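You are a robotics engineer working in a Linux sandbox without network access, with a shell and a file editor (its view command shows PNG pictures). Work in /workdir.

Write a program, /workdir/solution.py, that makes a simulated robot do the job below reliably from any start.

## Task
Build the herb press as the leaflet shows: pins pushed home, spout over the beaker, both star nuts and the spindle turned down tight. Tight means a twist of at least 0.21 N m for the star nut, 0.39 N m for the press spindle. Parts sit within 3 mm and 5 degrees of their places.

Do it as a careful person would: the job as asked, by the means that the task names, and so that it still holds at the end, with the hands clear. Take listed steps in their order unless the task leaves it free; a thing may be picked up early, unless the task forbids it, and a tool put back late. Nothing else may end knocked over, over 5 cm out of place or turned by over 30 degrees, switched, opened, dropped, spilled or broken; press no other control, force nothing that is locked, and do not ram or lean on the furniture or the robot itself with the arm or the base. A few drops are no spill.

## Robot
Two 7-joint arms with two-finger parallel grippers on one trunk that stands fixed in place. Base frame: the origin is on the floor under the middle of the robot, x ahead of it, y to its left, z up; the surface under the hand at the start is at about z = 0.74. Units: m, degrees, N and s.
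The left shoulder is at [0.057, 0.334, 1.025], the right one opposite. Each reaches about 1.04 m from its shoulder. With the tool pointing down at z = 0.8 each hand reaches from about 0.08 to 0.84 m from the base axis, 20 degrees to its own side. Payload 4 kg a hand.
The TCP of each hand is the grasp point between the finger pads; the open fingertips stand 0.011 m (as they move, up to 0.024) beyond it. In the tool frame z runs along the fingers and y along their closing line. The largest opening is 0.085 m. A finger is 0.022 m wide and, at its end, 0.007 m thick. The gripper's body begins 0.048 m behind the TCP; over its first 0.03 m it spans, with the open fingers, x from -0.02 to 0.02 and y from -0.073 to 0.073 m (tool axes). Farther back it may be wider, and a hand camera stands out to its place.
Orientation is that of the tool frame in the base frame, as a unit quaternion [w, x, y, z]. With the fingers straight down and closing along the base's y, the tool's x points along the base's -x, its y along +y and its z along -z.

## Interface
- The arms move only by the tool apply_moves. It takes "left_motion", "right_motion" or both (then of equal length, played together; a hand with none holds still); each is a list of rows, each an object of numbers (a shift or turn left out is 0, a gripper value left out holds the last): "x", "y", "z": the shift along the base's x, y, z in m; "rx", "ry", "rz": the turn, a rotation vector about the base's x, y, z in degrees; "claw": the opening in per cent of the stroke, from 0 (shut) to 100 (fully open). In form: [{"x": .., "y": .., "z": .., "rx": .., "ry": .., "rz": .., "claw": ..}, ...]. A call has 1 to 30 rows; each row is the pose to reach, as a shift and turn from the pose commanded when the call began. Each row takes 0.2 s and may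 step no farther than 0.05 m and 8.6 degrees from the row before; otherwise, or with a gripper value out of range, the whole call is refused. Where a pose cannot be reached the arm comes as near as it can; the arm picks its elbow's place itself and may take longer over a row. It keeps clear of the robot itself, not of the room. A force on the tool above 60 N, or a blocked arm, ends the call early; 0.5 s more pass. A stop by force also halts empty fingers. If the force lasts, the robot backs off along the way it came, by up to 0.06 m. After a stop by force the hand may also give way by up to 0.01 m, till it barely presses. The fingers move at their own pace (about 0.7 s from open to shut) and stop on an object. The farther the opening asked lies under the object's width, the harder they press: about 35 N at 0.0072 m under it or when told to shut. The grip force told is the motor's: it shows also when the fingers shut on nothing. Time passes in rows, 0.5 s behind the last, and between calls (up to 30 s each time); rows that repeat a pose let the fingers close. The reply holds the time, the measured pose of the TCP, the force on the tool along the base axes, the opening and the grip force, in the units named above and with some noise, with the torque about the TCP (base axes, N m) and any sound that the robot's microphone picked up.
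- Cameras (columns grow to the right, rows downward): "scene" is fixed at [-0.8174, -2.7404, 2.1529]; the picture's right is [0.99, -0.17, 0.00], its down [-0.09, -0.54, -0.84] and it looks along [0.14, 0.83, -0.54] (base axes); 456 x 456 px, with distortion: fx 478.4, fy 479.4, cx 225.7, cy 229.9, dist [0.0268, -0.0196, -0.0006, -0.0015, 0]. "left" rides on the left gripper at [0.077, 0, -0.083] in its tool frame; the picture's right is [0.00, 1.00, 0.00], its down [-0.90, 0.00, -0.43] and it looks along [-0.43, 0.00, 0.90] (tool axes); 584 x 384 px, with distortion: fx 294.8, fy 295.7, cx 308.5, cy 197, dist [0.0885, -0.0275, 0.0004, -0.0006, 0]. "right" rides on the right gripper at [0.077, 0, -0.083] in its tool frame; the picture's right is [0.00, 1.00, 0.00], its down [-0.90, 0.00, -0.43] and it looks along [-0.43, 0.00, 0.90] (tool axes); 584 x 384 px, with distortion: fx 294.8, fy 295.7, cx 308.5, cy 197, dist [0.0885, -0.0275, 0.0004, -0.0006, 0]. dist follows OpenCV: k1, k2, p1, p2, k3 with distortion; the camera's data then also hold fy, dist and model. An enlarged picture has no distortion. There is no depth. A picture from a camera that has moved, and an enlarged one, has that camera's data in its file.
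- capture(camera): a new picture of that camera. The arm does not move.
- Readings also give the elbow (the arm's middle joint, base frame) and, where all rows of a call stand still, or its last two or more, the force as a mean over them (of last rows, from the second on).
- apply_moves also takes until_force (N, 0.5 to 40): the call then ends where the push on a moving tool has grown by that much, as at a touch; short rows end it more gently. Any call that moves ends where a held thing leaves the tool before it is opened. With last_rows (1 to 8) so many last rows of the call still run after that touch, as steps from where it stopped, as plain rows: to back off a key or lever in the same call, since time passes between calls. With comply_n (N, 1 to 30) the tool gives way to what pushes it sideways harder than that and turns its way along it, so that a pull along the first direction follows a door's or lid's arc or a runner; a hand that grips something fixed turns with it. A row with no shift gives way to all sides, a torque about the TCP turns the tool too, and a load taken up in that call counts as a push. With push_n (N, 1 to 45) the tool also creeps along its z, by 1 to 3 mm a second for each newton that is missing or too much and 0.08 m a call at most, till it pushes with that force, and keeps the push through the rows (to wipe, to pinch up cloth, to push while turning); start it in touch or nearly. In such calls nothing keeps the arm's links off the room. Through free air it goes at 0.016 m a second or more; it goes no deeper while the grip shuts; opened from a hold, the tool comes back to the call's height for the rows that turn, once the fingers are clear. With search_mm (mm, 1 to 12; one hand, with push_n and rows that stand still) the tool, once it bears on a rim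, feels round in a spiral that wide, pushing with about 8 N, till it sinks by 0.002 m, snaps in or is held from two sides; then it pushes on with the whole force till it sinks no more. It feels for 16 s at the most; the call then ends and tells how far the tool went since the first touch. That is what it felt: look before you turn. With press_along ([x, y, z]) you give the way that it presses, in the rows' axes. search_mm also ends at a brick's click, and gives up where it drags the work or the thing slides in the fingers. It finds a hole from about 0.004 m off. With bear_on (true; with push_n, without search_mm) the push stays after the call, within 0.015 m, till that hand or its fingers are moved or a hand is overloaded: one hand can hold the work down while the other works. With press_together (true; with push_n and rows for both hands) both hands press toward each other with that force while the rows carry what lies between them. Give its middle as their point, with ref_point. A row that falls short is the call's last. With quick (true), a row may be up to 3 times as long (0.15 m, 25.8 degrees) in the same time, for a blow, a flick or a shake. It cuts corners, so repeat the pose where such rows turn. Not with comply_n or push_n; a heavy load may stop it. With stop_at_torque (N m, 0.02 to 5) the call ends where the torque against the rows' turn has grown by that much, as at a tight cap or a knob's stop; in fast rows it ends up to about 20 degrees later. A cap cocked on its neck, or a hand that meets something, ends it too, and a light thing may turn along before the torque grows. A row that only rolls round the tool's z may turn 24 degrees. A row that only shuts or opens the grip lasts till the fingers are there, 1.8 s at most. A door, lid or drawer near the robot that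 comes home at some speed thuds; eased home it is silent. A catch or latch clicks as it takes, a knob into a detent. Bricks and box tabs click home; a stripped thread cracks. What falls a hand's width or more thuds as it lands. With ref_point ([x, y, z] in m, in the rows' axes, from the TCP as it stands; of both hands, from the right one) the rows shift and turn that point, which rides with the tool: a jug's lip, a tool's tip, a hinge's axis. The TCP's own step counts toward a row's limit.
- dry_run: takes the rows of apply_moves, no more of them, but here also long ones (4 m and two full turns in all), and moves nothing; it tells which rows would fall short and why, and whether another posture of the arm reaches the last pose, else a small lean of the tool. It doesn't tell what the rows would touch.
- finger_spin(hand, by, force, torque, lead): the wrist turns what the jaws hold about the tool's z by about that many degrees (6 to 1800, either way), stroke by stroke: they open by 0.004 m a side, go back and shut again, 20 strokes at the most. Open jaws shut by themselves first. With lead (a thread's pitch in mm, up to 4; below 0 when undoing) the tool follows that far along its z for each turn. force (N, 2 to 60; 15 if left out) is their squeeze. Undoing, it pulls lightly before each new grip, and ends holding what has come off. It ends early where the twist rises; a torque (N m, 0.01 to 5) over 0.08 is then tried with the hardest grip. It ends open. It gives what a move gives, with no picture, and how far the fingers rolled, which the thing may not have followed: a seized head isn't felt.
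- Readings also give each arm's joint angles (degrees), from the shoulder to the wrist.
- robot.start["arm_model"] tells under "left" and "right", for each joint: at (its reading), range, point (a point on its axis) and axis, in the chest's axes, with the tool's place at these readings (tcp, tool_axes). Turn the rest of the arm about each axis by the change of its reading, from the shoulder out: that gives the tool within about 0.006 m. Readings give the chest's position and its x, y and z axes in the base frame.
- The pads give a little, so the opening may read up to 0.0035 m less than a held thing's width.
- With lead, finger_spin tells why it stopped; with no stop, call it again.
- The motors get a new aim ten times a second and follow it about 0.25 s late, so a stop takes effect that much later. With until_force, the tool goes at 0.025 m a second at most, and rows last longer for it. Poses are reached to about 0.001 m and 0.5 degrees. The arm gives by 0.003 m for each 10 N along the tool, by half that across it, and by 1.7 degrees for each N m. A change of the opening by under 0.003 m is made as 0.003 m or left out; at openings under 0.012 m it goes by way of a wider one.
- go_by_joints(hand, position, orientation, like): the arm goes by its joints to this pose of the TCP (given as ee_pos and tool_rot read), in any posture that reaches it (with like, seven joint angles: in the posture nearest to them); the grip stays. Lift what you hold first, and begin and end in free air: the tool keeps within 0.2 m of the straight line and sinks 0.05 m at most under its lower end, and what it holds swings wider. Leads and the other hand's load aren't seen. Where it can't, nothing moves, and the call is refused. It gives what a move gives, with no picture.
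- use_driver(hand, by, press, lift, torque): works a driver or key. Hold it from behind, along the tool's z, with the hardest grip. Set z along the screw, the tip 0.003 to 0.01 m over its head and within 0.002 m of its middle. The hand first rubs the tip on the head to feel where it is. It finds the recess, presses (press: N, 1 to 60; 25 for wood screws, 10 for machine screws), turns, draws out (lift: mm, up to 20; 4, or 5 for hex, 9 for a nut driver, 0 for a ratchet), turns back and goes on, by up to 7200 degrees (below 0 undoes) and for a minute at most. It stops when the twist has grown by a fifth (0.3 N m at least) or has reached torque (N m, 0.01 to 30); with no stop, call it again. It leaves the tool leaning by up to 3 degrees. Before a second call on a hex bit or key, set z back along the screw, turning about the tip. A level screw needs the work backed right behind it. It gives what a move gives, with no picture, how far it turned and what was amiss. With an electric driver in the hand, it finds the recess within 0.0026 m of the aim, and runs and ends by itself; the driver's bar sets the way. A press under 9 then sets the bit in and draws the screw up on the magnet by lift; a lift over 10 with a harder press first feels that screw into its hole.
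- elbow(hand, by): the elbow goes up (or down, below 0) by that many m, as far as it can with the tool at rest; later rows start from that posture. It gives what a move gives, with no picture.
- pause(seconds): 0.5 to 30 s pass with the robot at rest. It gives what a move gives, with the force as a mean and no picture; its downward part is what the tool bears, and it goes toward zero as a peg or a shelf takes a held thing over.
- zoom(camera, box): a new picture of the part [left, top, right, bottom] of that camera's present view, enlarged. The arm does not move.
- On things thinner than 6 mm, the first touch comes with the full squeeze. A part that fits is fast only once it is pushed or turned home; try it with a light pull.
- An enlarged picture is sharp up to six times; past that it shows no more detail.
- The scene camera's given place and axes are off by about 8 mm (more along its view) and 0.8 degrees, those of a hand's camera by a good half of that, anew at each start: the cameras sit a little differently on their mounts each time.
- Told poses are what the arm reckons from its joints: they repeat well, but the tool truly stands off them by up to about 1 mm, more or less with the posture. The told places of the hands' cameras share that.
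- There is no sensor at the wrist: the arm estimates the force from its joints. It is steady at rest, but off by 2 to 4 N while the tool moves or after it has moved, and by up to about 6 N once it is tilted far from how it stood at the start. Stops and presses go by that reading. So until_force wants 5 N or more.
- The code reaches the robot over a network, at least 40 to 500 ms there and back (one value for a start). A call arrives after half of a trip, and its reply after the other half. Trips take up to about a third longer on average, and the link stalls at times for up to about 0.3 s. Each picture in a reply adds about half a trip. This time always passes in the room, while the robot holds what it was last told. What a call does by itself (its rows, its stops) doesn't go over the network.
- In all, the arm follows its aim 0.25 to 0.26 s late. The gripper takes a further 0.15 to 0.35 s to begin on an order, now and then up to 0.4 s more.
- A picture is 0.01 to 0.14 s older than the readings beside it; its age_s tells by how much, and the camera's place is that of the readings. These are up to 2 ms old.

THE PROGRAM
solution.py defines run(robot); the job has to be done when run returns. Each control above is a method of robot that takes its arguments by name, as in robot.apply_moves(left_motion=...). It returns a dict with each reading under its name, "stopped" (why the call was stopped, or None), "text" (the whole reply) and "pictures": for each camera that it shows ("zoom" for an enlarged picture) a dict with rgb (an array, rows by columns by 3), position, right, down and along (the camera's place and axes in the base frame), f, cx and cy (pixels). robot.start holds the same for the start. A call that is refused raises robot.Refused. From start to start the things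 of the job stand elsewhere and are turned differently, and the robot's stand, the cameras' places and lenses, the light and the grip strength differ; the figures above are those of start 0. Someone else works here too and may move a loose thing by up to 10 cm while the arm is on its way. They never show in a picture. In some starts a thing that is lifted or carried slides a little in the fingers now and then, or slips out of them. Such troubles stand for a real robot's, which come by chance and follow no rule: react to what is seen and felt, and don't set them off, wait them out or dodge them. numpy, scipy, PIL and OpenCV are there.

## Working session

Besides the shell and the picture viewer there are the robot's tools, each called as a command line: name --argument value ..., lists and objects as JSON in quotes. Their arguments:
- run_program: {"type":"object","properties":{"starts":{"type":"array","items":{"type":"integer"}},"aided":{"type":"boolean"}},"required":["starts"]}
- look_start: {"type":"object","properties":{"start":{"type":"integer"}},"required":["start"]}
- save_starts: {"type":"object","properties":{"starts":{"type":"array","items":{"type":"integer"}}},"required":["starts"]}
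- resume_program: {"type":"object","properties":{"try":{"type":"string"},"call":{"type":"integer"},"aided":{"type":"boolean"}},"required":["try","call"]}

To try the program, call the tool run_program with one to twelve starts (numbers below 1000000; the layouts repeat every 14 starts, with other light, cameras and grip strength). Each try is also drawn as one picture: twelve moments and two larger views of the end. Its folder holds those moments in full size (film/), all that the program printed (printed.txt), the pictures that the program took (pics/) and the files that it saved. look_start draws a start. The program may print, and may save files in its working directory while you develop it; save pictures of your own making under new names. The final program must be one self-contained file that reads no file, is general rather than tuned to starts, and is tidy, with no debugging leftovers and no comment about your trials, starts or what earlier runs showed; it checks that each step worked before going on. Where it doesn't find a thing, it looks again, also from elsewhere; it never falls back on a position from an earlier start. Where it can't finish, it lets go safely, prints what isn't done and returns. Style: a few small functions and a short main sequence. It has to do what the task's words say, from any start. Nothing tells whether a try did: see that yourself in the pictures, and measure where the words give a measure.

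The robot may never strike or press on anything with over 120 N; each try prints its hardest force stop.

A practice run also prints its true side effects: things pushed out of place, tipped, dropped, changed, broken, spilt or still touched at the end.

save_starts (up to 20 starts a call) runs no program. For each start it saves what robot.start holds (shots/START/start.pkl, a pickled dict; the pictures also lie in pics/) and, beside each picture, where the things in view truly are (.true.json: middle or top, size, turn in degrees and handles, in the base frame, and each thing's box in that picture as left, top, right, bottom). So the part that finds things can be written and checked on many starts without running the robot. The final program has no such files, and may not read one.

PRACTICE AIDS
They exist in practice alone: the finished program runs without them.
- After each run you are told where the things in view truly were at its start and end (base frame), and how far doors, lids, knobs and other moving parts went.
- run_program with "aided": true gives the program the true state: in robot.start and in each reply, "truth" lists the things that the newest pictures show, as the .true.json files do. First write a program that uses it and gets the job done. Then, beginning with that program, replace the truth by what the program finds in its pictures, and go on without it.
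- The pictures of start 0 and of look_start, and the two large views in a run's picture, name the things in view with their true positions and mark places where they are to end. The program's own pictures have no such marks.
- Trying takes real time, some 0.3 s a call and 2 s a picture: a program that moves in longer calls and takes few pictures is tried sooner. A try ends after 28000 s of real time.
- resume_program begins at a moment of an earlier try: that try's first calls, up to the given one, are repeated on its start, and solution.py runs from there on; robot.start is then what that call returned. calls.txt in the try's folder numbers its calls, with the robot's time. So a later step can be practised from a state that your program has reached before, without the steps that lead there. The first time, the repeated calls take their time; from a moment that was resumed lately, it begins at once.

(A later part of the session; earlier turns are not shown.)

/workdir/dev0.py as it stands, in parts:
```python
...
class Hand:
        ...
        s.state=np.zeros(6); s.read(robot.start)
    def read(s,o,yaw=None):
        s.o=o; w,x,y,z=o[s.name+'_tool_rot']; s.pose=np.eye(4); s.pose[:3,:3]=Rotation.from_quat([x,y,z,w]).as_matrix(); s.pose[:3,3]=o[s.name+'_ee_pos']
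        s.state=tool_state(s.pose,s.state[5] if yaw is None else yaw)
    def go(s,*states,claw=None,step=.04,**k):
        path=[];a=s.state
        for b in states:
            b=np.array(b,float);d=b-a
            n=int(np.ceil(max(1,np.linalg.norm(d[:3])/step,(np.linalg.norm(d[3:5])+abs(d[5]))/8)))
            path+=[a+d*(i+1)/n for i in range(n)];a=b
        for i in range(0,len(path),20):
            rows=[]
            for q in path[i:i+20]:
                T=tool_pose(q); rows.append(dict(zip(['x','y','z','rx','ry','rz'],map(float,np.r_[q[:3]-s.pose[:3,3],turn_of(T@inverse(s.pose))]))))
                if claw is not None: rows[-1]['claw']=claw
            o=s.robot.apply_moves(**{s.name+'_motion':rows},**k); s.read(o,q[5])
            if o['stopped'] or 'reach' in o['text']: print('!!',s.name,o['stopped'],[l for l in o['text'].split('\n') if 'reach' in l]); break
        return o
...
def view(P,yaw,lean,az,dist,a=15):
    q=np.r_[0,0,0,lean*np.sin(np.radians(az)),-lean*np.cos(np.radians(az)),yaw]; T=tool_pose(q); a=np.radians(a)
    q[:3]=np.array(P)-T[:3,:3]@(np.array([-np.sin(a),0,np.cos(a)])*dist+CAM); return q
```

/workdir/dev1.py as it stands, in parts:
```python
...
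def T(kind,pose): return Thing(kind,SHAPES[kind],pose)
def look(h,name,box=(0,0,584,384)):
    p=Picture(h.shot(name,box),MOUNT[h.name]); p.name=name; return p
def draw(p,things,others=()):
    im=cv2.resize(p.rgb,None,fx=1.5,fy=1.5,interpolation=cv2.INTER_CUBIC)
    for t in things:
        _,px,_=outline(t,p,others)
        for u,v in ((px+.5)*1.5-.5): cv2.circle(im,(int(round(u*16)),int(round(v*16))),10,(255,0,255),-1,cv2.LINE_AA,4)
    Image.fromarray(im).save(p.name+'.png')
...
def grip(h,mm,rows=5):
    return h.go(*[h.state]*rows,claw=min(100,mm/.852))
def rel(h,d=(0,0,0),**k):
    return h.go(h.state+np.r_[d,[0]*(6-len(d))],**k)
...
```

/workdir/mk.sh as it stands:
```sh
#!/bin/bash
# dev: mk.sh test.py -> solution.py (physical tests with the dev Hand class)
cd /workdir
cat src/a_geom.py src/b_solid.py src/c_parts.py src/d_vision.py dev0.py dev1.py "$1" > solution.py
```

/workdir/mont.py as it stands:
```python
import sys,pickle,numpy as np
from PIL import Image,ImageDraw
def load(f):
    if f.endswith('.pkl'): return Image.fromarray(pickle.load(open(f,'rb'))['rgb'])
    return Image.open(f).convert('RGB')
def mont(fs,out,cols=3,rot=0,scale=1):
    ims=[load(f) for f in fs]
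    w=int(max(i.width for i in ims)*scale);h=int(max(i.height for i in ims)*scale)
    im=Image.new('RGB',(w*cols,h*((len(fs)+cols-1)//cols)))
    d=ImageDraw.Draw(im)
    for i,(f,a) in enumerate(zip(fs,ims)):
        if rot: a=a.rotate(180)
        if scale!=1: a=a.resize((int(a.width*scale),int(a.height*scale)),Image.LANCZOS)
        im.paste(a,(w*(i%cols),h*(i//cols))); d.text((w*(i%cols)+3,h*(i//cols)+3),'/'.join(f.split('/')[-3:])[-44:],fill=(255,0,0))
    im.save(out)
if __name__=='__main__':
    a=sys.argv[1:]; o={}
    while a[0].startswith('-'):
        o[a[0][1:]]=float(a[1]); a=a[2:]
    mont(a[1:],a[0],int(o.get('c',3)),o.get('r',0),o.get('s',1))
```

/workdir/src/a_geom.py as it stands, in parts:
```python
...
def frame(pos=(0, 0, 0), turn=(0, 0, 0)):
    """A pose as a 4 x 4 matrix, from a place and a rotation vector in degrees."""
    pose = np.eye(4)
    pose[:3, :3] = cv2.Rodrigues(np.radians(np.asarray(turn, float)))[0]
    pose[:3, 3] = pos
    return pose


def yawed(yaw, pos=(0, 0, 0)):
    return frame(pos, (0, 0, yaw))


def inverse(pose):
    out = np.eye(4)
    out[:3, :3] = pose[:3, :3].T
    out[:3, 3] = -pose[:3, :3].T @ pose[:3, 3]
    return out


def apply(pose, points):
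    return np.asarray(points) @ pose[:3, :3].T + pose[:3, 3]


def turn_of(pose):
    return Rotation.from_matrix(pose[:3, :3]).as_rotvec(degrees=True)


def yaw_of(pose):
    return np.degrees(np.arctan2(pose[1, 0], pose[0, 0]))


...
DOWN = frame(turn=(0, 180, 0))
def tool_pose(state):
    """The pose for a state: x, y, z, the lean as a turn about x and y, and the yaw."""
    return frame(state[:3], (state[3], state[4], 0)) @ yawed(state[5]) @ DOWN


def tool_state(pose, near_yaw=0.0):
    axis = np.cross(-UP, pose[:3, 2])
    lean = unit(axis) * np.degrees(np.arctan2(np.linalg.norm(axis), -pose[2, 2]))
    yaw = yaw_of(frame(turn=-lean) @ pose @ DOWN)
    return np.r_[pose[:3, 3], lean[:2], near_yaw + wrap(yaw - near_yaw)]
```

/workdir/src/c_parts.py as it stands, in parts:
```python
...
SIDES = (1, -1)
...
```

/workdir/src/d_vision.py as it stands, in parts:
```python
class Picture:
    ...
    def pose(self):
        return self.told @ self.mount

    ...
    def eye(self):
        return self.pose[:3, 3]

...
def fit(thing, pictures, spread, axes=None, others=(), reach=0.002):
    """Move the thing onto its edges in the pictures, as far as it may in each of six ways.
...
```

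```bash
cd /workdir; python3 - <<'EOF'
s=open('dev0.py').read()
s=s.replace('''    def read(s,o,yaw=None):
        s.o=o; w,x,y,z=o[s.name+'_tool_rot']; s.pose=np.eye(4); s.pose[:3,:3]=Rotation.from_quat([x,y,z,w]).as_matrix(); s.pose[:3,3]=o[s.name+'_ee_pos']
        s.state=tool_state(s.pose,s.state[5] if yaw is None else yaw)''','''    def read(s,o,yaw=None,aim=None):
        s.o=o; w,x,y,z=o[s.name+'_tool_rot']; s.pose=np.eye(4); s.pose[:3,:3]=Rotation.from_quat([x,y,z,w]).as_matrix(); s.pose[:3,3]=o[s.name+'_ee_pos']
        s.state=tool_state(s.pose,s.state[5] if yaw is None else yaw)
        if aim is not None and np.abs((s.state-aim)*[1e3,1e3,1e3,1,1,1]).max()<4: s.state=aim+.25*(s.state-aim)
        s.aim=tool_pose(s.state)''')
s=s.replace("np.r_[q[:3]-s.pose[:3,3],turn_of(T@inverse(s.pose))]","np.r_[q[:3]-s.aim[:3,3],turn_of(T@inverse(s.aim))]")
s=s.replace("s.read(o,q[5])\n","s.read(o,q[5],None if o['stopped'] or k else q)\n")
open('dev0.py','w').write(s)
EOF
cat >> dev1.py <<'EOF'
def note(o): return [l for l in o['text'].split('\n') if not any(l.startswith(k) for k in ('time','left_','right_','chest','left joints','right joints'))]
def rep(h,tag=''):
    o=h.o;n=h.name
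    print(tag,'t',o['time'],(tool_state(h.pose,h.state[5])*[1e3,1e3,1e3,1,1,1]).round(1),'F',o[n+'_force'],'M',o[n+'_moment'],'w',o[n+'_gripper_width'],'g',o[n+'_finger_force'],[l[:200] for l in note(o)])
def inhand(h,t,name,spread=(.002,.0003,.002,0,2,0),others=(),box=(0,0,584,384)):
    t.pose=h.pose@t.held; p=look(h,name,box); s=fit(t,[p],spread,axes=h.pose,others=others); e=inverse(h.pose)@t.pose@inverse(t.held); t.held=inverse(h.pose)@t.pose
    print(name,'share',round(s,2),'slid',(e[:3,3]*1000).round(2),turn_of(e).round(2)); return p
def insert(h,t,seat,above,beyond=.003,yaw=None,force=10,axis=(0,0,1),step=.004,**k):
    y=h.state[5] if yaw is None else yaw; ax=np.array(axis)
    q=tool_state(seat@inverse(t.held),y)
    h.go(q+np.r_[ax*above,0,0,0]); o=h.go(q-np.r_[ax*beyond,0,0,0],step=step,until_force=force,**k); rep(h,'in')
    print('   off seat',((h.pose@t.held)[:3,3]-seat[:3,3])*1000); return o
EOF
cat > t/3.py <<'EOF'
def run(robot):
    L,R=Hand(robot,'left'),Hand(robot,'right')
    R.go(np.r_[R.state[:2],1.1,0,0,0],[.4,-.42,1.1,0,0,0])
    L.go([.5,.35,1.1,0,0,90])
    base=T('base',yawed(0,(.5975,.1005,.74)))
    rest=T('rest',yawed(9,(.666,.425,.74)))
    for k,(y,side) in enumerate(((.03,-1),(.085,1))):
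        up=T('upright',rest.pose@frame((0,y,.008)))
        L.go(np.r_[up.pose[:2,3],1.05,0,0,99],claw=45)
        L.go(np.r_[up.pose[:2,3],.975,0,0,99])
        p=look(L,f'up{k}0'); print(fit(up,[p],[.002,.002,0,1,1,.3],others=[rest]),up.pose[:3,3],turn_of(up.pose))
        g=apply(up.pose,[0,0,.138])
        L.go(np.r_[g[:2],.95,0,0,99],np.r_[g,0,0,99]); rep(L,'at')
        grip(L,0); rep(L,'grip')
        up.held=frame((0,0,.138),(0,0,0))@DOWN@yawed(-90)
        rel(L,(0,0,.012),step=.004); rel(L,(0,0,.06),step=.02); rep(L,'lift')
        p=inhand(L,up,f'up{k}1'); draw(p,[up])
        seat=base.pose@frame((0,.08*side,.010))
        q=tool_state(frame((0,0,.055))@seat@inverse(up.held),90)
        L.go(L.state+[0,0,.1,0,0,0],q+[0,0,.1,0,0,0],q); rep(L,'above')
        p=inhand(L,up,f'up{k}2'); print(fit(base,[p],[.001,.001,0,0,0,.1],others=[up]),base.pose[:3,3]); draw(p,[base,up],[up])
        seat=base.pose@frame((0,.08*side,.010))
        insert(L,up,seat,.046)
        grip(L,38); rep(L,'open'); rel(L,(0,0,.09),step=.02)
        up.pose=seat; p=look(L,f'up{k}3'); print('seated',fit(up,[p],[.001,.001,.002,2,2,1],axes=seat,others=[base]),(up.pose[:3,3]-seat[:3,3])*1000,turn_of(up.pose)); draw(p,[up],[base])
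        rel(L,(0,0,.06))
    L.go([.4,.42,1.1,0,0,90])
EOF
./mk.sh t/3.py
```

```text
(no output)
```

run_program --starts '[0]' --aided true

```text
start 0: the program ran to its end; ended at 69 s after 35 calls; force stops 0; side effects: none; picture: runs/010_start0/film.png
truly, at the start (base frame, m): steel upright middle [0.653, 0.509, 0.838], turned -81.0 degrees; locking pin middle [0.478, -0.28, 0.757], turned -109.0 degrees; steel upright middle [0.662, 0.455, 0.838], turned -81.0 degrees; locking pin middle [0.46, -0.333, 0.757], turned -109.0 degrees; small beaker middle [0.415, -0.012, 0.765], turned 7.0 degrees; juice pan middle [0.591, -0.12, 0.756], turned -95.0 degrees; perforated basket middle [0.611, -0.25, 0.775], turned 106.0 degrees; pressure plate middle [0.438, -0.144, 0.756], turned -110.0 degrees; press crossbar middle [0.374, 0.134, 0.748], turned -102.0 degrees; star nut middle [0.599, 0.266, 0.75], turned -150.0 degrees; star nut middle [0.773, 0.265, 0.75], turned 130.0 degrees; press spindle middle [0.502, 0.419, 0.751], turned -108.0 degrees; drilled rest middle [0.666, 0.425, 0.76], turned -81.0 degrees; herb press base middle [0.565, 0.1, 0.774], turned -90.0 degrees; pin cradle middle [0.464, -0.305, 0.749], turned -109.0 degrees
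truly, at the end (base frame, m): steel upright middle [0.598, 0.18, 0.841], turned -90.0 degrees; locking pin middle [0.478, -0.28, 0.757], turned -109.0 degrees; steel upright middle [0.598, 0.02, 0.841], turned -90.0 degrees; locking pin middle [0.46, -0.333, 0.757], turned -109.0 degrees; small beaker middle [0.415, -0.012, 0.765], turned 7.0 degrees; juice pan middle [0.591, -0.12, 0.756], turned -95.0 degrees; perforated basket middle [0.611, -0.25, 0.775], turned 106.0 degrees; pressure plate middle [0.438, -0.144, 0.756], turned -110.0 degrees; press crossbar middle [0.374, 0.134, 0.748], turned -102.0 degrees; star nut middle [0.599, 0.266, 0.75], turned -150.0 degrees; star nut middle [0.773, 0.265, 0.75], turned 130.0 degrees; press spindle middle [0.502, 0.42, 0.751], turned -108.0 degrees; pin cradle middle [0.464, -0.305, 0.749], turned -109.0 degrees; drilled rest middle [0.666, 0.425, 0.76], turned -81.0 degrees
1] M [0.03, 0.11, -0.02] w 0.0388 g 0.0 []
grip t 16.5 [662.9 455.2 886.6   0.2   0.   99. ] F [-0.5, -0.6, 3.0] M [0.04, 0.12, -0.01] w 0.012 g 34.7 []
lift t 19.8 [662.6 454.4 957.3   0.1   0.1  99. ] F [0.1, -0.2, -3.3] M [0.01, 0.15, -0.16] w 0.012 g 34.9 []
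up01 share 0.64 slid [ 0.4  -0.15 -0.71] [-0.   -2.09  0.  ]
above t 25.1 [597.5  20.8 941.5  -2.3  -0.1  90.2] F [-0.2, -0.2, -0.7] M [0.11, -0.05, -0.06] w 0.012 g 35.4 []
up02 share 0.81 slid [ 0.33 -0.13  0.61] [ 0.    3.46 -0.  ]
0.80239296 [0.5978 0.1007 0.74  ]
!! left stopped in row 4 (left hand): the force on the tool changed by as much as was asked; the commanded pose now lies on the row's line, as far along as the tool got []
in t 28.9 [597.   19.6 941.8   1.    0.2  89.7] F [0.4, -0.7, -1.9] M [0.26, 0.26, -0.05] w 0.012 g 35.1 ["stopped in row 4 (left hand): the force on the tool changed by as much as was asked; the commanded pose now lies on the row's line, as far along as the tool got"]
   off seat [-0.9343 -2.7533 53.9161]
open t 31.6 [597.1  20.6 941.6   1.4   0.1  90.2] F [0.1, -0.6, 0.1] M [0.16, 0.14, -0.18] w 0.0376 g 0.0 []
seated 0.8675032 [-0.0713 -0.1505 -0.0027] [-0.2278  0.2095 -0.096 ]
0.94642466 [0.6535 0.5093 0.748 ] [-0.0191  0.2085  9.0579]
at t 42.8 [654.2 510.  886.3   0.4  -0.2  99.1] F [0.7, 0.5, 1.1] M [0.03, 0.19, -0.15] w 0.0376 g 0.0 []
grip t 45.2 [653.8 509.8 886.1   0.2  -0.1  99. ] F [0.3, 0.7, 0.9] M [0.01, 0.23, -0.17] w 0.012 g 35.2 []
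lift t 48.8 [653.9 509.8 957.7   0.2  -0.1  99. ] F [-0.5, 0.8, -3.3] M [0.14, 0.03, -0.03] w 0.012 g 34.4 []
up11 share 0.76 slid [ 2.59 -0.33 -2.39] [ 0.   -0.43  0.  ]
above t 53.8 [597.9 183.4 941.3  -0.6   0.1  90.2] F [0.8, -0.7, -1.3] M [0.27, 0.26, -0.05] w 0.012 g 34.5 []
up12 share 0.77 slid [ 1.64 -0.06 -1.71] [ 0.   -0.53  0.  ]
0.96703833 [0.598  0.1009 0.74  ]
!! left stopped in row 13 (left hand): the force on the tool changed by as much as was asked; the commanded pose now lies on the row's line, as far along as the tool got []
in t 59.6 [597.7 183.9 889.2  -1.1   0.1  90. ] F [1.0, -2.5, -1.3] M [0.19, 0.25, 0.0] w 0.012 g 35.1 ["stopped in row 13 (left hand): the force on the tool changed by as much as was asked; the commanded pose now lies on the row's line, as far along as the tool got"]
   off seat [-0.0399 -1.3389  5.3518]
open t 61.9 [597.8 185.2 889.   -1.2   0.2  90. ] F [0.4, -0.3, 1.2] M [0.12, 0.27, -0.04] w 0.0376 g 0.0 []
seated 0.95209676 [ 0.298  -0.0079 -0.1234] [-0.1245  0.03   -0.3406]
```

```bash
cd /workdir; cat >> dev1.py <<'EOF'
def press(h,force,way=(0,0,-1),rows=3,**k):
    o=h.robot.apply_moves(**{h.name+'_motion':[{}]*rows},push_n=force,press_along=[float(v) for v in way],**k); h.read(o); rep(h,'press'); return o
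def off(h,t,seat): print('   off seat',(inverse(seat)@h.pose@t.held)[:3,3]*1000,turn_of(inverse(seat)@h.pose@t.held).round(1))
def at(t,pose,yaw): return tool_state(pose@inverse(t.held),yaw)
def up(q,z): return q+[0,0,z,0,0,0]
BASE=yawed(0,(.5978,.1007,.74))
EOF
cat > t/4.py <<'EOF'
def run(robot):
    L,R=Hand(robot,'left'),Hand(robot,'right')
    base=T('base',BASE); cr=T('cradle',yawed(-19,(.464,-.305,.74)))
    ups=[T('upright',BASE@frame((0,.08*s,.01))) for s in SIDES]
    for k,side in enumerate((1,-1)):
        pin=T('pin',cr.pose@frame((0,.028*side,.017)))
        G=frame((-.015,0,0),(0,-25,0))@DOWN@frame((0,0,-.0203)); pin.held=inverse(G)
        R.go(up(at(pin,pin.pose,0),.2),up(at(pin,pin.pose,0),.06),claw=45)
        p=look(R,f'pin{k}0'); print(fit(pin,[p],[.003,.003,0,0,0,2],others=[cr],reach=.003),pin.pose[:3,3],turn_of(pin.pose)); draw(p,[pin,cr],[cr])
        q=at(pin,pin.pose,0)
        R.go(up(q,.03)); R.go(q,step=.005,until_force=8); rep(R,'at'); grip(R,0); rep(R,'grip')
        h0=pin.held; p=inhand(R,pin,f'pin{k}1'); draw(p,[pin]); pin.held=h0
        rel(R,(0,0,.02),step=.005); rel(R,(0,0,.12)); rep(R,'lift')
        p=inhand(R,pin,f'pin{k}2'); draw(p,[pin]); pin.held=h0
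        seat=BASE@frame((-.01665,.08*side,.035))
        q=at(pin,seat@frame((-.046,0,0)),0)
        R.go(up(q,.12),q); rep(R,'before')
        p=inhand(R,pin,f'pin{k}3'); print(fit(base,[p],[.001,.001,.001,0,0,.1],others=[pin]+ups),base.pose[:3,3]); draw(p,[base,pin],[pin]+ups); pin.held=h0
        seat=base.pose@frame((-.01665,.08*side,.035))
        R.go(at(pin,seat@frame((-.043,0,0)),0))
        press(R,15,(1,0,0),search_mm=3); off(R,pin,seat)
        p=inhand(R,pin,f'pin{k}4'); draw(p,[pin]); pin.held=h0
        press(R,30,(1,0,0),rows=10); off(R,pin,seat)
        p=inhand(R,pin,f'pin{k}5'); draw(p,[pin])
        grip(R,38); rel(R,(-.03,0,.05),step=.01)
        pin.pose=seat; p=look(R,f'pin{k}6'); print('seated',fit(pin,[p],[.004,.001,0,0,0,1],axes=seat,others=[base],reach=.004),(pin.pose[:3,3]-seat[:3,3])*1000,turn_of(pin.pose)); draw(p,[pin],[base])
        rel(R,(-.03,0,.12))
EOF
./mk.sh t/4.py; tail -3 runs/010_start0/calls.txt
```

```text
33 64.2 s zoom
34 66.1 s apply_moves
35 68.7 s apply_moves
```

resume_program --try "010_start0" --call 35 --aided true

```text
start 0: the program ran to its end; ended at 151 s after 40 calls; force stops 0; side effects: none; picture: runs/011_start0/film.png
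truly, at the start (base frame, m): steel upright middle [0.653, 0.509, 0.838], turned -81.0 degrees; locking pin middle [0.478, -0.28, 0.757], turned -109.0 degrees; steel upright middle [0.662, 0.455, 0.838], turned -81.0 degrees; locking pin middle [0.46, -0.333, 0.757], turned -109.0 degrees; small beaker middle [0.415, -0.012, 0.765], turned 7.0 degrees; juice pan middle [0.591, -0.12, 0.756], turned -95.0 degrees; perforated basket middle [0.611, -0.25, 0.775], turned 106.0 degrees; pressure plate middle [0.438, -0.144, 0.756], turned -110.0 degrees; press crossbar middle [0.374, 0.134, 0.748], turned -102.0 degrees; star nut middle [0.599, 0.266, 0.75], turned -150.0 degrees; star nut middle [0.773, 0.265, 0.75], turned 130.0 degrees; press spindle middle [0.502, 0.419, 0.751], turned -108.0 degrees; drilled rest middle [0.666, 0.425, 0.76], turned -81.0 degrees; herb press base middle [0.565, 0.1, 0.774], turned -90.0 degrees; pin cradle middle [0.464, -0.305, 0.749], turned -109.0 degrees
truly, at the end (base frame, m): steel upright middle [0.615, 0.185, 0.841], turned -89.0 degrees; locking pin middle [0.604, 0.184, 0.774], turned -89.0 degrees; steel upright middle [0.614, 0.025, 0.841], turned -90.0 degrees; locking pin middle [0.603, 0.025, 0.774], turned -90.0 degrees; small beaker middle [0.415, -0.012, 0.765], turned 7.0 degrees; juice pan middle [0.591, -0.12, 0.756], turned -95.0 degrees; perforated basket middle [0.611, -0.25, 0.775], turned 106.0 degrees; pressure plate middle [0.438, -0.144, 0.756], turned -110.0 degrees; press crossbar middle [0.374, 0.134, 0.748], turned -102.0 degrees; star nut middle [0.599, 0.266, 0.75], turned -150.0 degrees; star nut middle [0.773, 0.265, 0.75], turned 130.0 degrees; press spindle middle [0.502, 0.42, 0.751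], turned -108.0 degrees; herb press base middle [0.582, 0.105, 0.774], turned -90.0 degrees; leaflet middle [0.85, 0.012, 0.873], turned -86.0 degrees; pin cradle middle [0.464, -0.305, 0.749], turned -109.0 degrees; drilled rest middle [0.666, 0.425, 0.76], turned -81.0 degrees
18] w 0.0176 g 35.3 []
pin02 share 0.95 slid [-1.76 -0.13  2.26] [ 0.   -0.04  0.  ]
before t 88.8 [511.6 179.8 793.4   0.3 -25.2   0.1] F [-0.2, 1.3, -1.1] M [-0.24, -0.26, -0.1] w 0.0176 g 34.5 []
pin03 share 0.93 slid [-1.36  0.04  2.6 ] [-0.   -2.19 -0.  ]
0.58802074 [0.5978 0.0999 0.7398]
press t 96.4 [558.2 180.9 793.7  -1.  -22.5  -0.2] F [-1.0, 1.1, -1.5] M [-0.3, -0.16, 0.04] w 0.0176 g 35.4 ['the right tool went since the first touch: [0.0334, 0.0004, 0.001]', 'stopped in row 3 (right hand): it sank and bears again, or is held from two sides; the commanded pose is now the measured one']
   off seat [-0.2172  0.589  -0.5352] [-0.8  2.5 -0.4]
pin04 share 0.68 slid [-1.13  0.13  2.62] [ 0.   -2.83 -0.  ]
press t 100.2 [573.9 184.7 792.7  -1.4 -21.3  -0.6] F [-21.1, -5.0, 2.7] M [0.02, 0.19, -0.46] w 0.0184 g 35.3 []
   off seat [15.0774  4.1418 -1.9914] [-1.1  3.7 -0.8]
pin05 share 0.67 slid [0.71 0.22 0.6 ] [-0.   -3.31  0.  ]
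seated 0.100338556 [-1.6633  1.0689  0.    ] [ 0.      0.     -0.3329]
0.831489 [ 0.4548 -0.3313  0.757 ] [  0.       0.     -20.0181]
at t 118.3 [ 432.7 -322.9  774.9   -8.6  -23.6  -19.9] F [0.3, 0.9, -0.4] M [-0.2, -0.04, -0.03] w 0.0376 g 0.0 []
grip t 120.9 [ 432.8 -323.   775.2   -8.5  -23.6  -19.8] F [0.4, 0.8, -0.1] M [-0.21, -0.04, -0.05] w 0.0176 g 34.9 []
pin11 share 0.89 slid [-1.53 -0.16  1.5 ] [ 0.   -0.13 -0.  ]
lift t 125.6 [ 432.6 -323.4  915.6   -8.5  -23.6  -19.8] F [0.0, 0.0, -2.0] M [-0.02, -0.14, -0.03] w 0.0176 g 34.8 []
pin12 share 0.91 slid [-2.14 -0.    1.33] [-0.    0.61 -0.  ]
before t 130.0 [511.8  20.2 793.6  -0.  -25.   -0.1] F [0.9, 0.3, -0.1] M [-0.06, 0.05, -0.07] w 0.0176 g 34.7 []
pin13 share 0.85 slid [-2.25  0.02  2.32] [-0.    0.67 -0.  ]
0.3097469 [0.5983 0.1012 0.7407]
press t 138.4 [547.7  24.2 794.9  -0.4 -23.7  -0.8] F [-1.1, -0.3, -1.3] M [0.01, -0.16, 0.06] w 0.0176 g 34.9 ['the right tool went since the first touch: [0.0101, 0.001, 0.0004]', 'stopped in row 3 (right hand): it sank and bears again, or is held from two sides; the commanded pose is now the measured one']
   off seat [-10.7267   2.5943   0.2039] [-0.1  1.3 -0.8]
pin14 share 0.72 slid [-2.71  0.03  2.83] [-0.   -0.93 -0.  ]
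press t 142.1 [574.8  25.4 793.2  -0.4 -22.4  -0.1] F [-20.4, -4.7, 2.9] M [-0.21, 0.15, -0.06] w 0.0176 g 34.9 []
   off seat [15.9449  4.0011 -2.0083] [-0.3  2.6 -0.1]
pin15 share 0.73 slid [-0.35 -0.27  2.08] [-0.   -3.52 -0.  ]
seated 0.35635206 [0.0184 3.3703 0.    ] [ 0.      0.     -0.4225]
```

```bash
cd /workdir; head -8 runs/011_start0/printed.txt | cut -c1-250; python3 mont.py -c 3 -s 0.75 v/a.png runs/011_start0/pin0{0,1,3,4,6}.png runs/011_start0/pin1{3,4,5,6}.png; cat runs/011_start0/calls.txt | tail -45 | head -25
```

```text
0.82941383 [ 0.4728 -0.2782  0.757 ] [  0.       0.     -18.6841]
at t 76.7 [ 449.7 -270.6  775.2   -7.9  -23.5  -18.6] F [1.1, 0.0, -0.7] M [-0.03, 0.04, -0.05] w 0.0384 g 0.1 []
grip t 79.1 [ 449.9 -270.6  775.6   -7.9  -23.6  -18.5] F [1.3, -0.2, -0.2] M [-0.04, 0.04, -0.04] w 0.0176 g 34.5 []
pin01 share 0.89 slid [-1.66  0.3   2.25] [-0.   -1.29 -0.  ]
lift t 83.8 [ 450.3 -270.3  915.5   -7.8  -23.5  -18.6] F [1.2, 1.5, -2.1] M [-0.27, 0.06, -0.18] w 0.0176 g 35.3 []
pin02 share 0.95 slid [-1.76 -0.13  2.26] [ 0.   -0.04  0.  ]
before t 88.8 [511.6 179.8 793.4   0.3 -25.2   0.1] F [-0.2, 1.3, -1.1] M [-0.24, -0.26, -0.1] w 0.0176 g 34.5 []
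pin03 share 0.93 slid [-1.36  0.04  2.6 ] [-0.   -2.19 -0.  ]
31 61.9 s apply_moves
32 63.8 s apply_moves
33 64.2 s zoom
34 66.1 s apply_moves
35 68.7 s apply_moves
36 72.1 s apply_moves
37 72.5 s zoom
38 74.3 s apply_moves
39 76.7 s apply_moves
40 79.1 s apply_moves
41 79.5 s zoom
42 81.9 s apply_moves
43 83.8 s apply_moves
44 84.3 s zoom
45 88.8 s apply_moves
46 89.2 s zoom
47 90.9 s apply_moves
48 96.4 s apply_moves
49 96.8 s zoom
50 100.2 s apply_moves
51 100.6 s zoom
52 104.4 s apply_moves
53 106.6 s apply_moves
54 107.1 s zoom
55 109.3 s apply_moves
```

View /workdir/v/a.png

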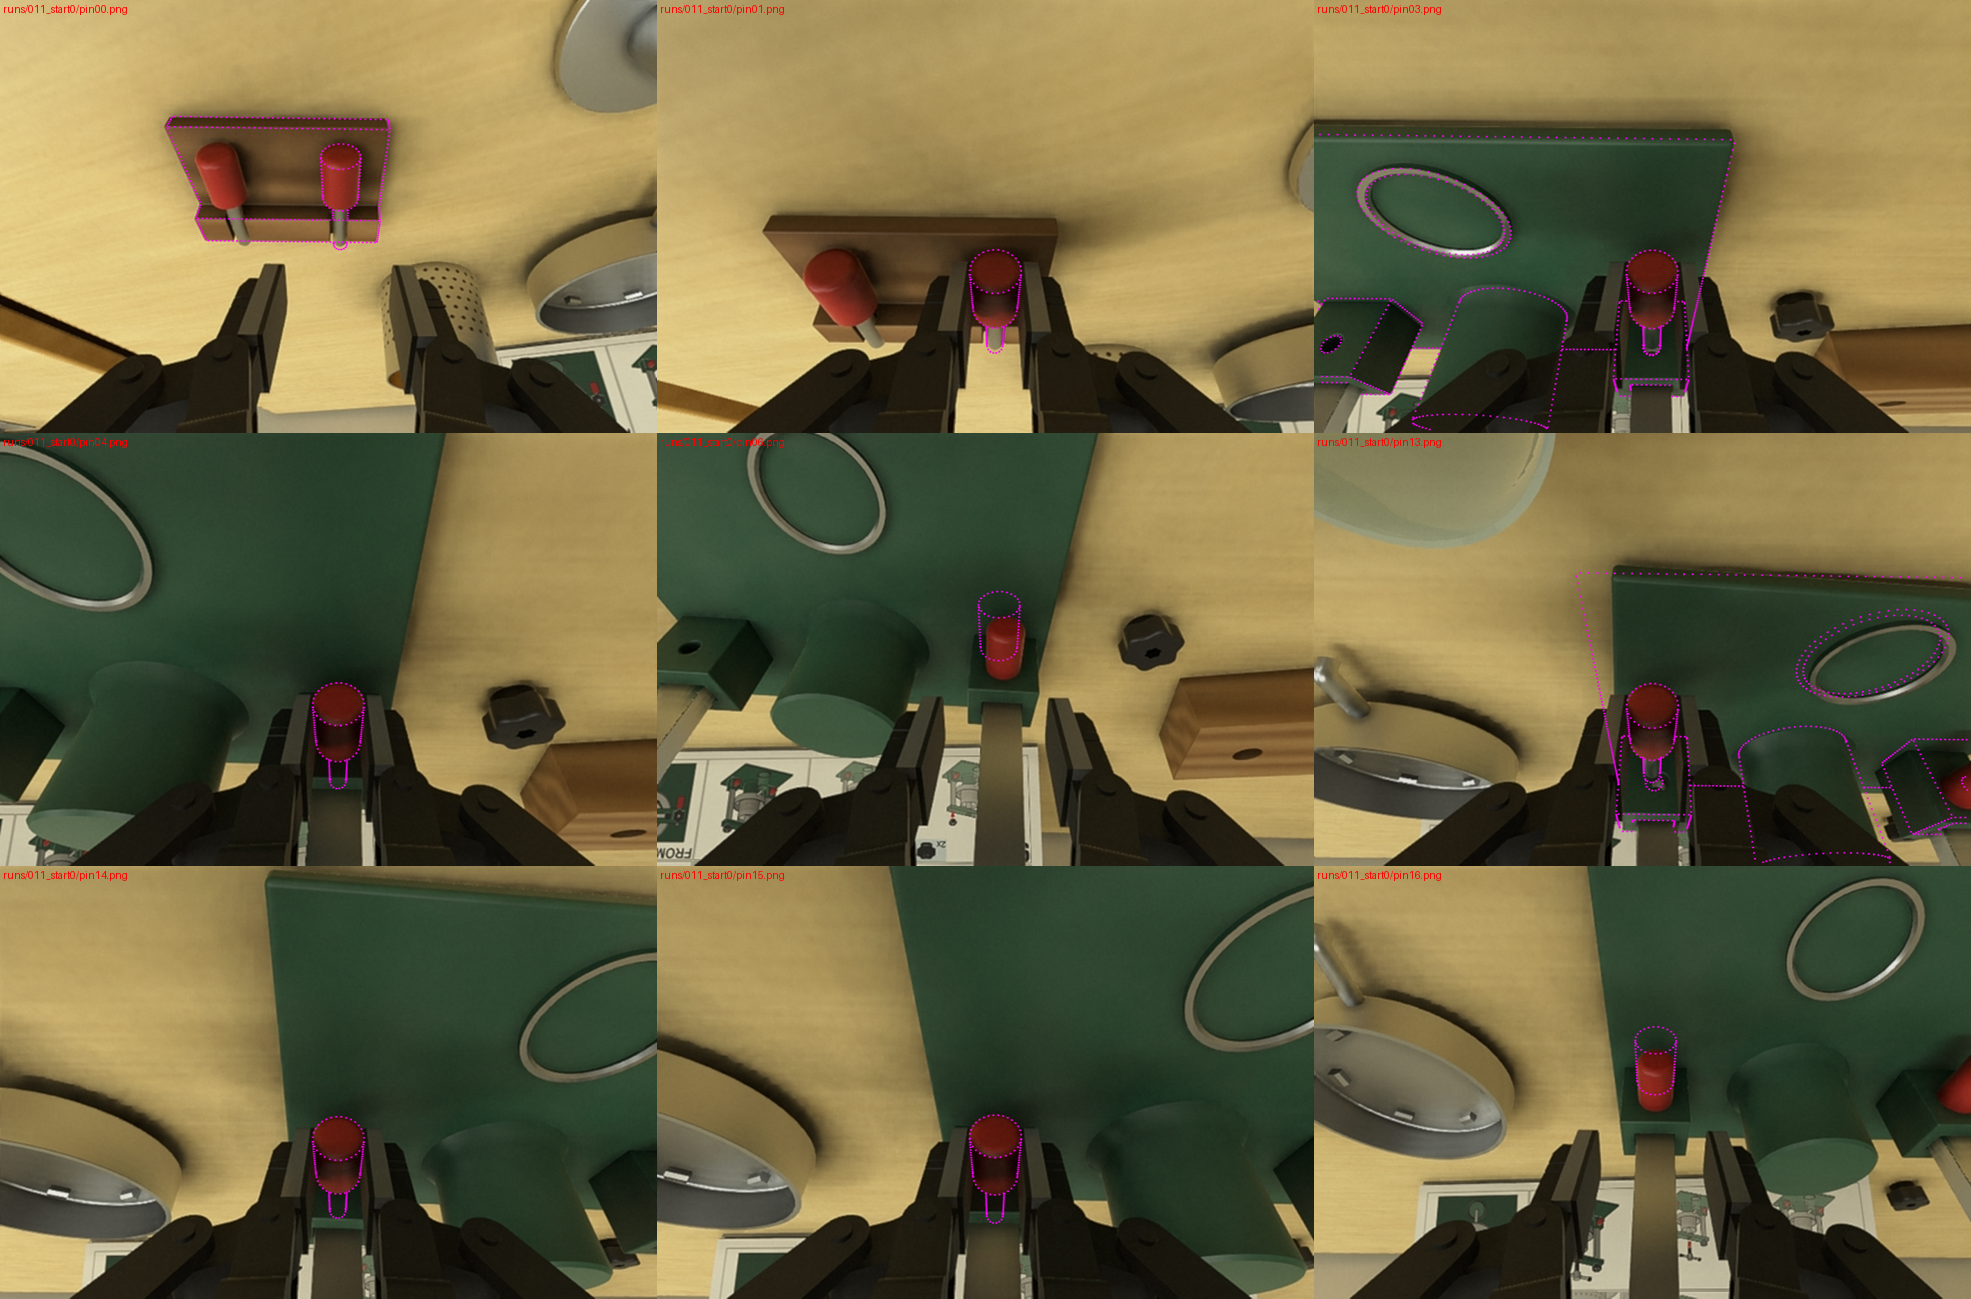

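```bash
cd /workdir; cat >> dev1.py <<'EOF'
def pick(h,t,G,yaw,opening,squeeze,name,spread=(.003,.003,0,0,0,0),lift=.16,others=()):
    t.held=inverse(G)
    h.go(up(at(t,t.pose,yaw),.2),up(at(t,t.pose,yaw),.08),claw=min(100,opening/.852))
    p=look(h,name+'0'); print(name,fit(t,[p],spread,reach=.004,others=others),t.pose[:3,3],turn_of(t.pose)); draw(p,[t])
    q=at(t,t.pose,yaw); h.go(up(q,.04)); h.go(q,step=.005,until_force=8); rep(h,'at'); grip(h,squeeze); rep(h,'grip')
    h0=t.held; p=inhand(h,t,name+'1'); draw(p,[t]); t.held=h0
    rel(h,(0,0,.02),step=.005); rel(h,(0,0,lift)); rep(h,'lift')
    p=inhand(h,t,name+'2'); draw(p,[t]); t.held=h0
def seated(h,t,seat,name,others=(),spread=(.002,.002,.004,0,0,0)):
    t.pose=seat; p=look(h,name); print('seated',fit(t,[p],spread,axes=seat,others=others,reach=.003),(t.pose[:3,3]-seat[:3,3])*1000,turn_of(t.pose)); draw(p,[t],others)
EOF
cat > t/5.py <<'EOF'
def run(robot):
    L,R=Hand(robot,'left'),Hand(robot,'right')
    base=T('base',yawed(0.3,(.6145,.105,.74)))
    R.go(up(R.state,.1),view([.6,.1,.76],0,10,0,.36)); p=look(R,'base'); print(fit(base,[p],[.003,.003,0,0,0,1],reach=.003),base.pose[:3,3],yaw_of(base.pose)); draw(p,[base])
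    B=base.pose
    ups=[T('upright',B@frame((0,.08*s,.01))) for s in SIDES]
    t=T('beaker',frame((.415,-.012,.74)))
    pick(R,t,frame((0,0,.042))@DOWN,0,66,38.5,'beaker',lift=.1)
    seat=B@frame((-.09,0,.01)); q=at(t,seat,0); R.go(up(q,.1),up(q,.012)); p=look(R,'beaker3'); t.pose=R.pose@t.held; draw(p,[t,base],[t])
    R.go(up(q,-.004),step=.002,until_force=6); rep(R,'down'); off(R,t,seat); grip(R,60); rel(R,(0,0,.08),step=.02); seated(R,t,seat,'beaker4'); rel(R,(0,0,.12))
    t=T('pan',yawed(-5,(.607,-.121,.74)))
    pick(R,t,frame((.0572,0,.033-.014+.024))@yawed(-90)@DOWN,-90,24,0,'pan',spread=(.003,.003,0,0,0,3),lift=.26)
    P=(R.pose@t.held)[:3,3]
    L.go([.4,.35,1.1,0,0,180],view(P,180-90,-70,90,.3,25.4)+[0,0,0,0,0,0]); rep(L,'L'); p=look(L,'panside',(170,100,450,290)); t.pose=R.pose@t.held; draw(p,[t])
    L.go([.4,.42,1.1,0,0,90])
    seat=B@frame((0,0,.058)); q=at(t,seat,-90); R.go(up(q,.2),up(q,.025)); p=look(R,'pan3'); t.pose=R.pose@t.held; draw(p,[t,base],[t])
    R.go(up(q,-.008),step=.002,until_force=6); rep(R,'down'); off(R,t,seat); grip(R,22); rel(R,(0,0,.08),step=.02); seated(R,t,seat,'pan4',spread=(.002,.002,.004,1,1,2)); rel(R,(0,0,.12))
EOF
./mk.sh t/5.py; tail -1 runs/011_start0/calls.txt
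```

```text
75 150.8 s apply_moves
```

resume_program --try "011_start0" --call 75 --aided true

```text
start 0: the program ran to its end; ended at 244 s after 41 calls; force stops 0; side effects: none; picture: runs/012_start0/film.png
truly, at the start (base frame, m): steel upright middle [0.653, 0.509, 0.838], turned -81.0 degrees; locking pin middle [0.478, -0.28, 0.757], turned -109.0 degrees; steel upright middle [0.662, 0.455, 0.838], turned -81.0 degrees; locking pin middle [0.46, -0.333, 0.757], turned -109.0 degrees; small beaker middle [0.415, -0.012, 0.765], turned 7.0 degrees; juice pan middle [0.591, -0.12, 0.756], turned -95.0 degrees; perforated basket middle [0.611, -0.25, 0.775], turned 106.0 degrees; pressure plate middle [0.438, -0.144, 0.756], turned -110.0 degrees; press crossbar middle [0.374, 0.134, 0.748], turned -102.0 degrees; star nut middle [0.599, 0.266, 0.75], turned -150.0 degrees; star nut middle [0.773, 0.265, 0.75], turned 130.0 degrees; press spindle middle [0.502, 0.419, 0.751], turned -108.0 degrees; drilled rest middle [0.666, 0.425, 0.76], turned -81.0 degrees; herb press base middle [0.565, 0.1, 0.774], turned -90.0 degrees; pin cradle middle [0.464, -0.305, 0.749], turned -109.0 degrees
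truly, at the end (base frame, m): steel upright middle [0.615, 0.185, 0.841], turned -89.0 degrees; steel upright middle [0.615, 0.025, 0.841], turned -90.0 degrees; locking pin middle [0.603, 0.025, 0.774], turned -91.0 degrees; small beaker middle [0.526, 0.106, 0.776], turned 7.0 degrees; juice pan middle [0.706, -0.229, 0.756], turned 1.0 degrees; perforated basket middle [0.608, -0.252, 0.775], turned 104.0 degrees; pressure plate middle [0.438, -0.144, 0.756], turned -110.0 degrees; press crossbar middle [0.374, 0.134, 0.748], turned -102.0 degrees; star nut middle [0.599, 0.266, 0.75], turned -150.0 degrees; star nut middle [0.773, 0.265, 0.75], turned 130.0 degrees; press spindle middle [0.502, 0.42, 0.751], turned -108.0 degrees; leaflet middle [0.854, 0.013, 0.873], turned -85.0 degrees; herb press base middle [0.583, 0.105, 0.774], turned -90.0 degrees; pin cradle middle [0.464, -0.305, 0.749], turned -109.0 degrees; drilled rest middle [0.666, 0.425, 0.76], turned -81.0 degrees
5] [-0.   -1.51 -0.  ]
lift t 168.2 [413.4 -11.6 902.3   0.2  -0.1  -0. ] F [-0.8, 0.1, -0.6] M [-0.04, -0.18, -0.02] w 0.0428 g 20.2 []
beaker2 share 0.53 slid [ 1.63  0.08 -3.8 ] [-0.   -1.48  0.  ]
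!! right stopped in row 8 (right hand): the force on the tool changed by as much as was asked; the commanded pose now lies on the row's line, as far along as the tool got []
down t 175.1 [524.2 106.1 792.8  -0.1  -0.2   0.1] F [1.0, 0.0, 0.1] M [-0.01, 0.11, 0.12] w 0.0428 g 20.6 ["stopped in row 8 (right hand): the force on the tool changed by as much as was asked; the commanded pose now lies on the row's line, as far along as the tool got"]
   off seat [0.4394 0.6019 0.8004] [-0.1 -0.2  0.2]
seated 0.8097274 [-4.3839  0.7778 13.149 ] [ 0.     0.    -0.095]
pan 0.59082246 [ 0.608 -0.12   0.74 ] [ 0.      0.     -4.8563]
at t 193.6 [ 665.  -124.5  783.3    0.1    0.1  -94.8] F [0.2, 0.0, -1.0] M [-0.03, -0.04, 0.03] w 0.0236 g 0.0 []
grip t 196.6 [ 664.9 -125.6  783.4    0.2    0.1  -94.8] F [0.0, -0.5, -0.7] M [0.11, -0.17, -0.03] w 0.004 g 31.6 []
pan1 share 0.54 slid [ 0.54  0.62 -1.03] [ 0.   -0.92 -0.  ]
lift t 201.7 [ 665.4 -124.9 1063.4    0.1   -0.1  -94.8] F [0.1, 0.6, -3.1] M [-0.1, -0.18, 0.01] w 0.004 g 31.6 []
pan2 share 0.57 slid [ 0.59  0.42 -1.1 ] [ 0.   -0.69 -0.  ]
L t 210.7 [ 608.1   39.1 1133.9  -70.     0.4   89.8] F [0.9, -0.3, 1.5] M [0.31, 0.15, -0.31] w 0.0376 g 0.0 []
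!! right None ['right hand out of reach, approached as far as the arm can: row 1 (row 1: joint 4, 6 at its end (1 is at the shoulder); short by 0.009 m and 0.0 degrees)']
!! right stopped in row 6 (right hand): the force on the tool changed by as much as was asked; the commanded pose now lies on the row's line, as far along as the tool got []
down t 234.9 [667.5 -10.8 965.6  -0.2   0.4 -92.3] F [0.5, -0.3, 0.9] M [-0.01, -0.05, 0.12] w 0.004 g 31.9 ["stopped in row 6 (right hand): the force on the tool changed by as much as was asked; the commanded pose now lies on the row's line, as far along as the tool got"]
   off seat [  -3.6999 -113.9831  125.001 ] [-0.2  0.4 -2.2]
!! right None ['right hand out of reach, approached as far as the arm can: row 2 (row 2: joint 4 at its end (1 is at the shoulder); short by 0.021 m and 0.0 degrees)']
seated 0.21383247 [ 2.3627 -2.5896  1.824 ] [-0.4162  0.4124 -0.0936]
!! right None ['right hand out of reach, approached as far as the arm can: row 1 (row 1: joint 4 at its end (1 is at the shoulder); short by 0.031 m and 0.0 degrees)']
```

```bash
cd /workdir; head -8 runs/012_start0/printed.txt | cut -c1-250; python3 mont.py -c 3 -s 0.75 v/a.png runs/012_start0/beaker{0,1,3,4}.png runs/012_start0/pan{0,1,2,side}.png; cat runs/012_start0/calls.txt | tail -42 | tr '\n' ';'
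```

```text
0.7078811 [0.6139 0.1053 0.74  ] -0.09499486611509436
beaker 0.4810801 [ 0.4136 -0.012   0.74  ] [0. 0. 0.]
at t 161.1 [413.9 -12.2 781.9   0.2  -0.1   0.1] F [0.1, 0.0, -0.3] M [0.01, -0.06, 0.07] w 0.0664 g 0.1 []
grip t 163.8 [413.9 -12.2 781.9   0.2  -0.1   0.1] F [0.1, 0.1, -0.3] M [0.0, -0.05, 0.08] w 0.0428 g 20.7 []
beaker1 share 0.67 slid [ 1.74  0.11 -4.45] [-0.   -1.51 -0.  ]
lift t 168.2 [413.4 -11.6 902.3   0.2  -0.1  -0. ] F [-0.8, 0.1, -0.6] M [-0.04, -0.18, -0.02] w 0.0428 g 20.2 []
beaker2 share 0.53 slid [ 1.63  0.08 -3.8 ] [-0.   -1.48  0.  ]
!! right stopped in row 8 (right hand): the force on the tool changed by as much as was asked; the commanded pose now lies on the row's line, as far along as the tool got []
75 150.7 s apply_moves;76 152.8 s apply_moves;77 153.2 s zoom;78 156.3 s apply_moves;79 156.7 s zoom;80 158.5 s apply_moves;81 161.1 s apply_moves;82 163.8 s apply_moves;83 164.2 s zoom;84 166.5 s apply_moves;85 168.2 s apply_moves;86 168.6 s zoom;87 171.6 s apply_moves;88 172.0 s zoom;89 175.1 s apply_moves;90 177.4 s apply_moves;91 179.3 s apply_moves;92 179.7 s zoom;93 182.5 s apply_moves;94 187.3 s apply_moves;95 187.7 s zoom;96 190.2 s apply_moves;97 193.6 s apply_moves;98 196.6 s apply_moves;99 197.0 s zoom;100 199.3 s apply_moves;101 201.7 s apply_moves;102 202.1 s zoom;103 207.4 s apply_moves;104 210.7 s apply_moves;105 211.1 s zoom;106 214.8 s apply_moves;107 216.3 s apply_moves;108 216.7 s zoom;109 222.1 s apply_moves;110 227.8 s apply_moves;111 232.7 s apply_moves;112 234.9 s apply_moves;113 238.5 s apply_moves;114 239.8 s apply_moves;115 240.2 s zoom;116 244.0 s apply_moves;
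```

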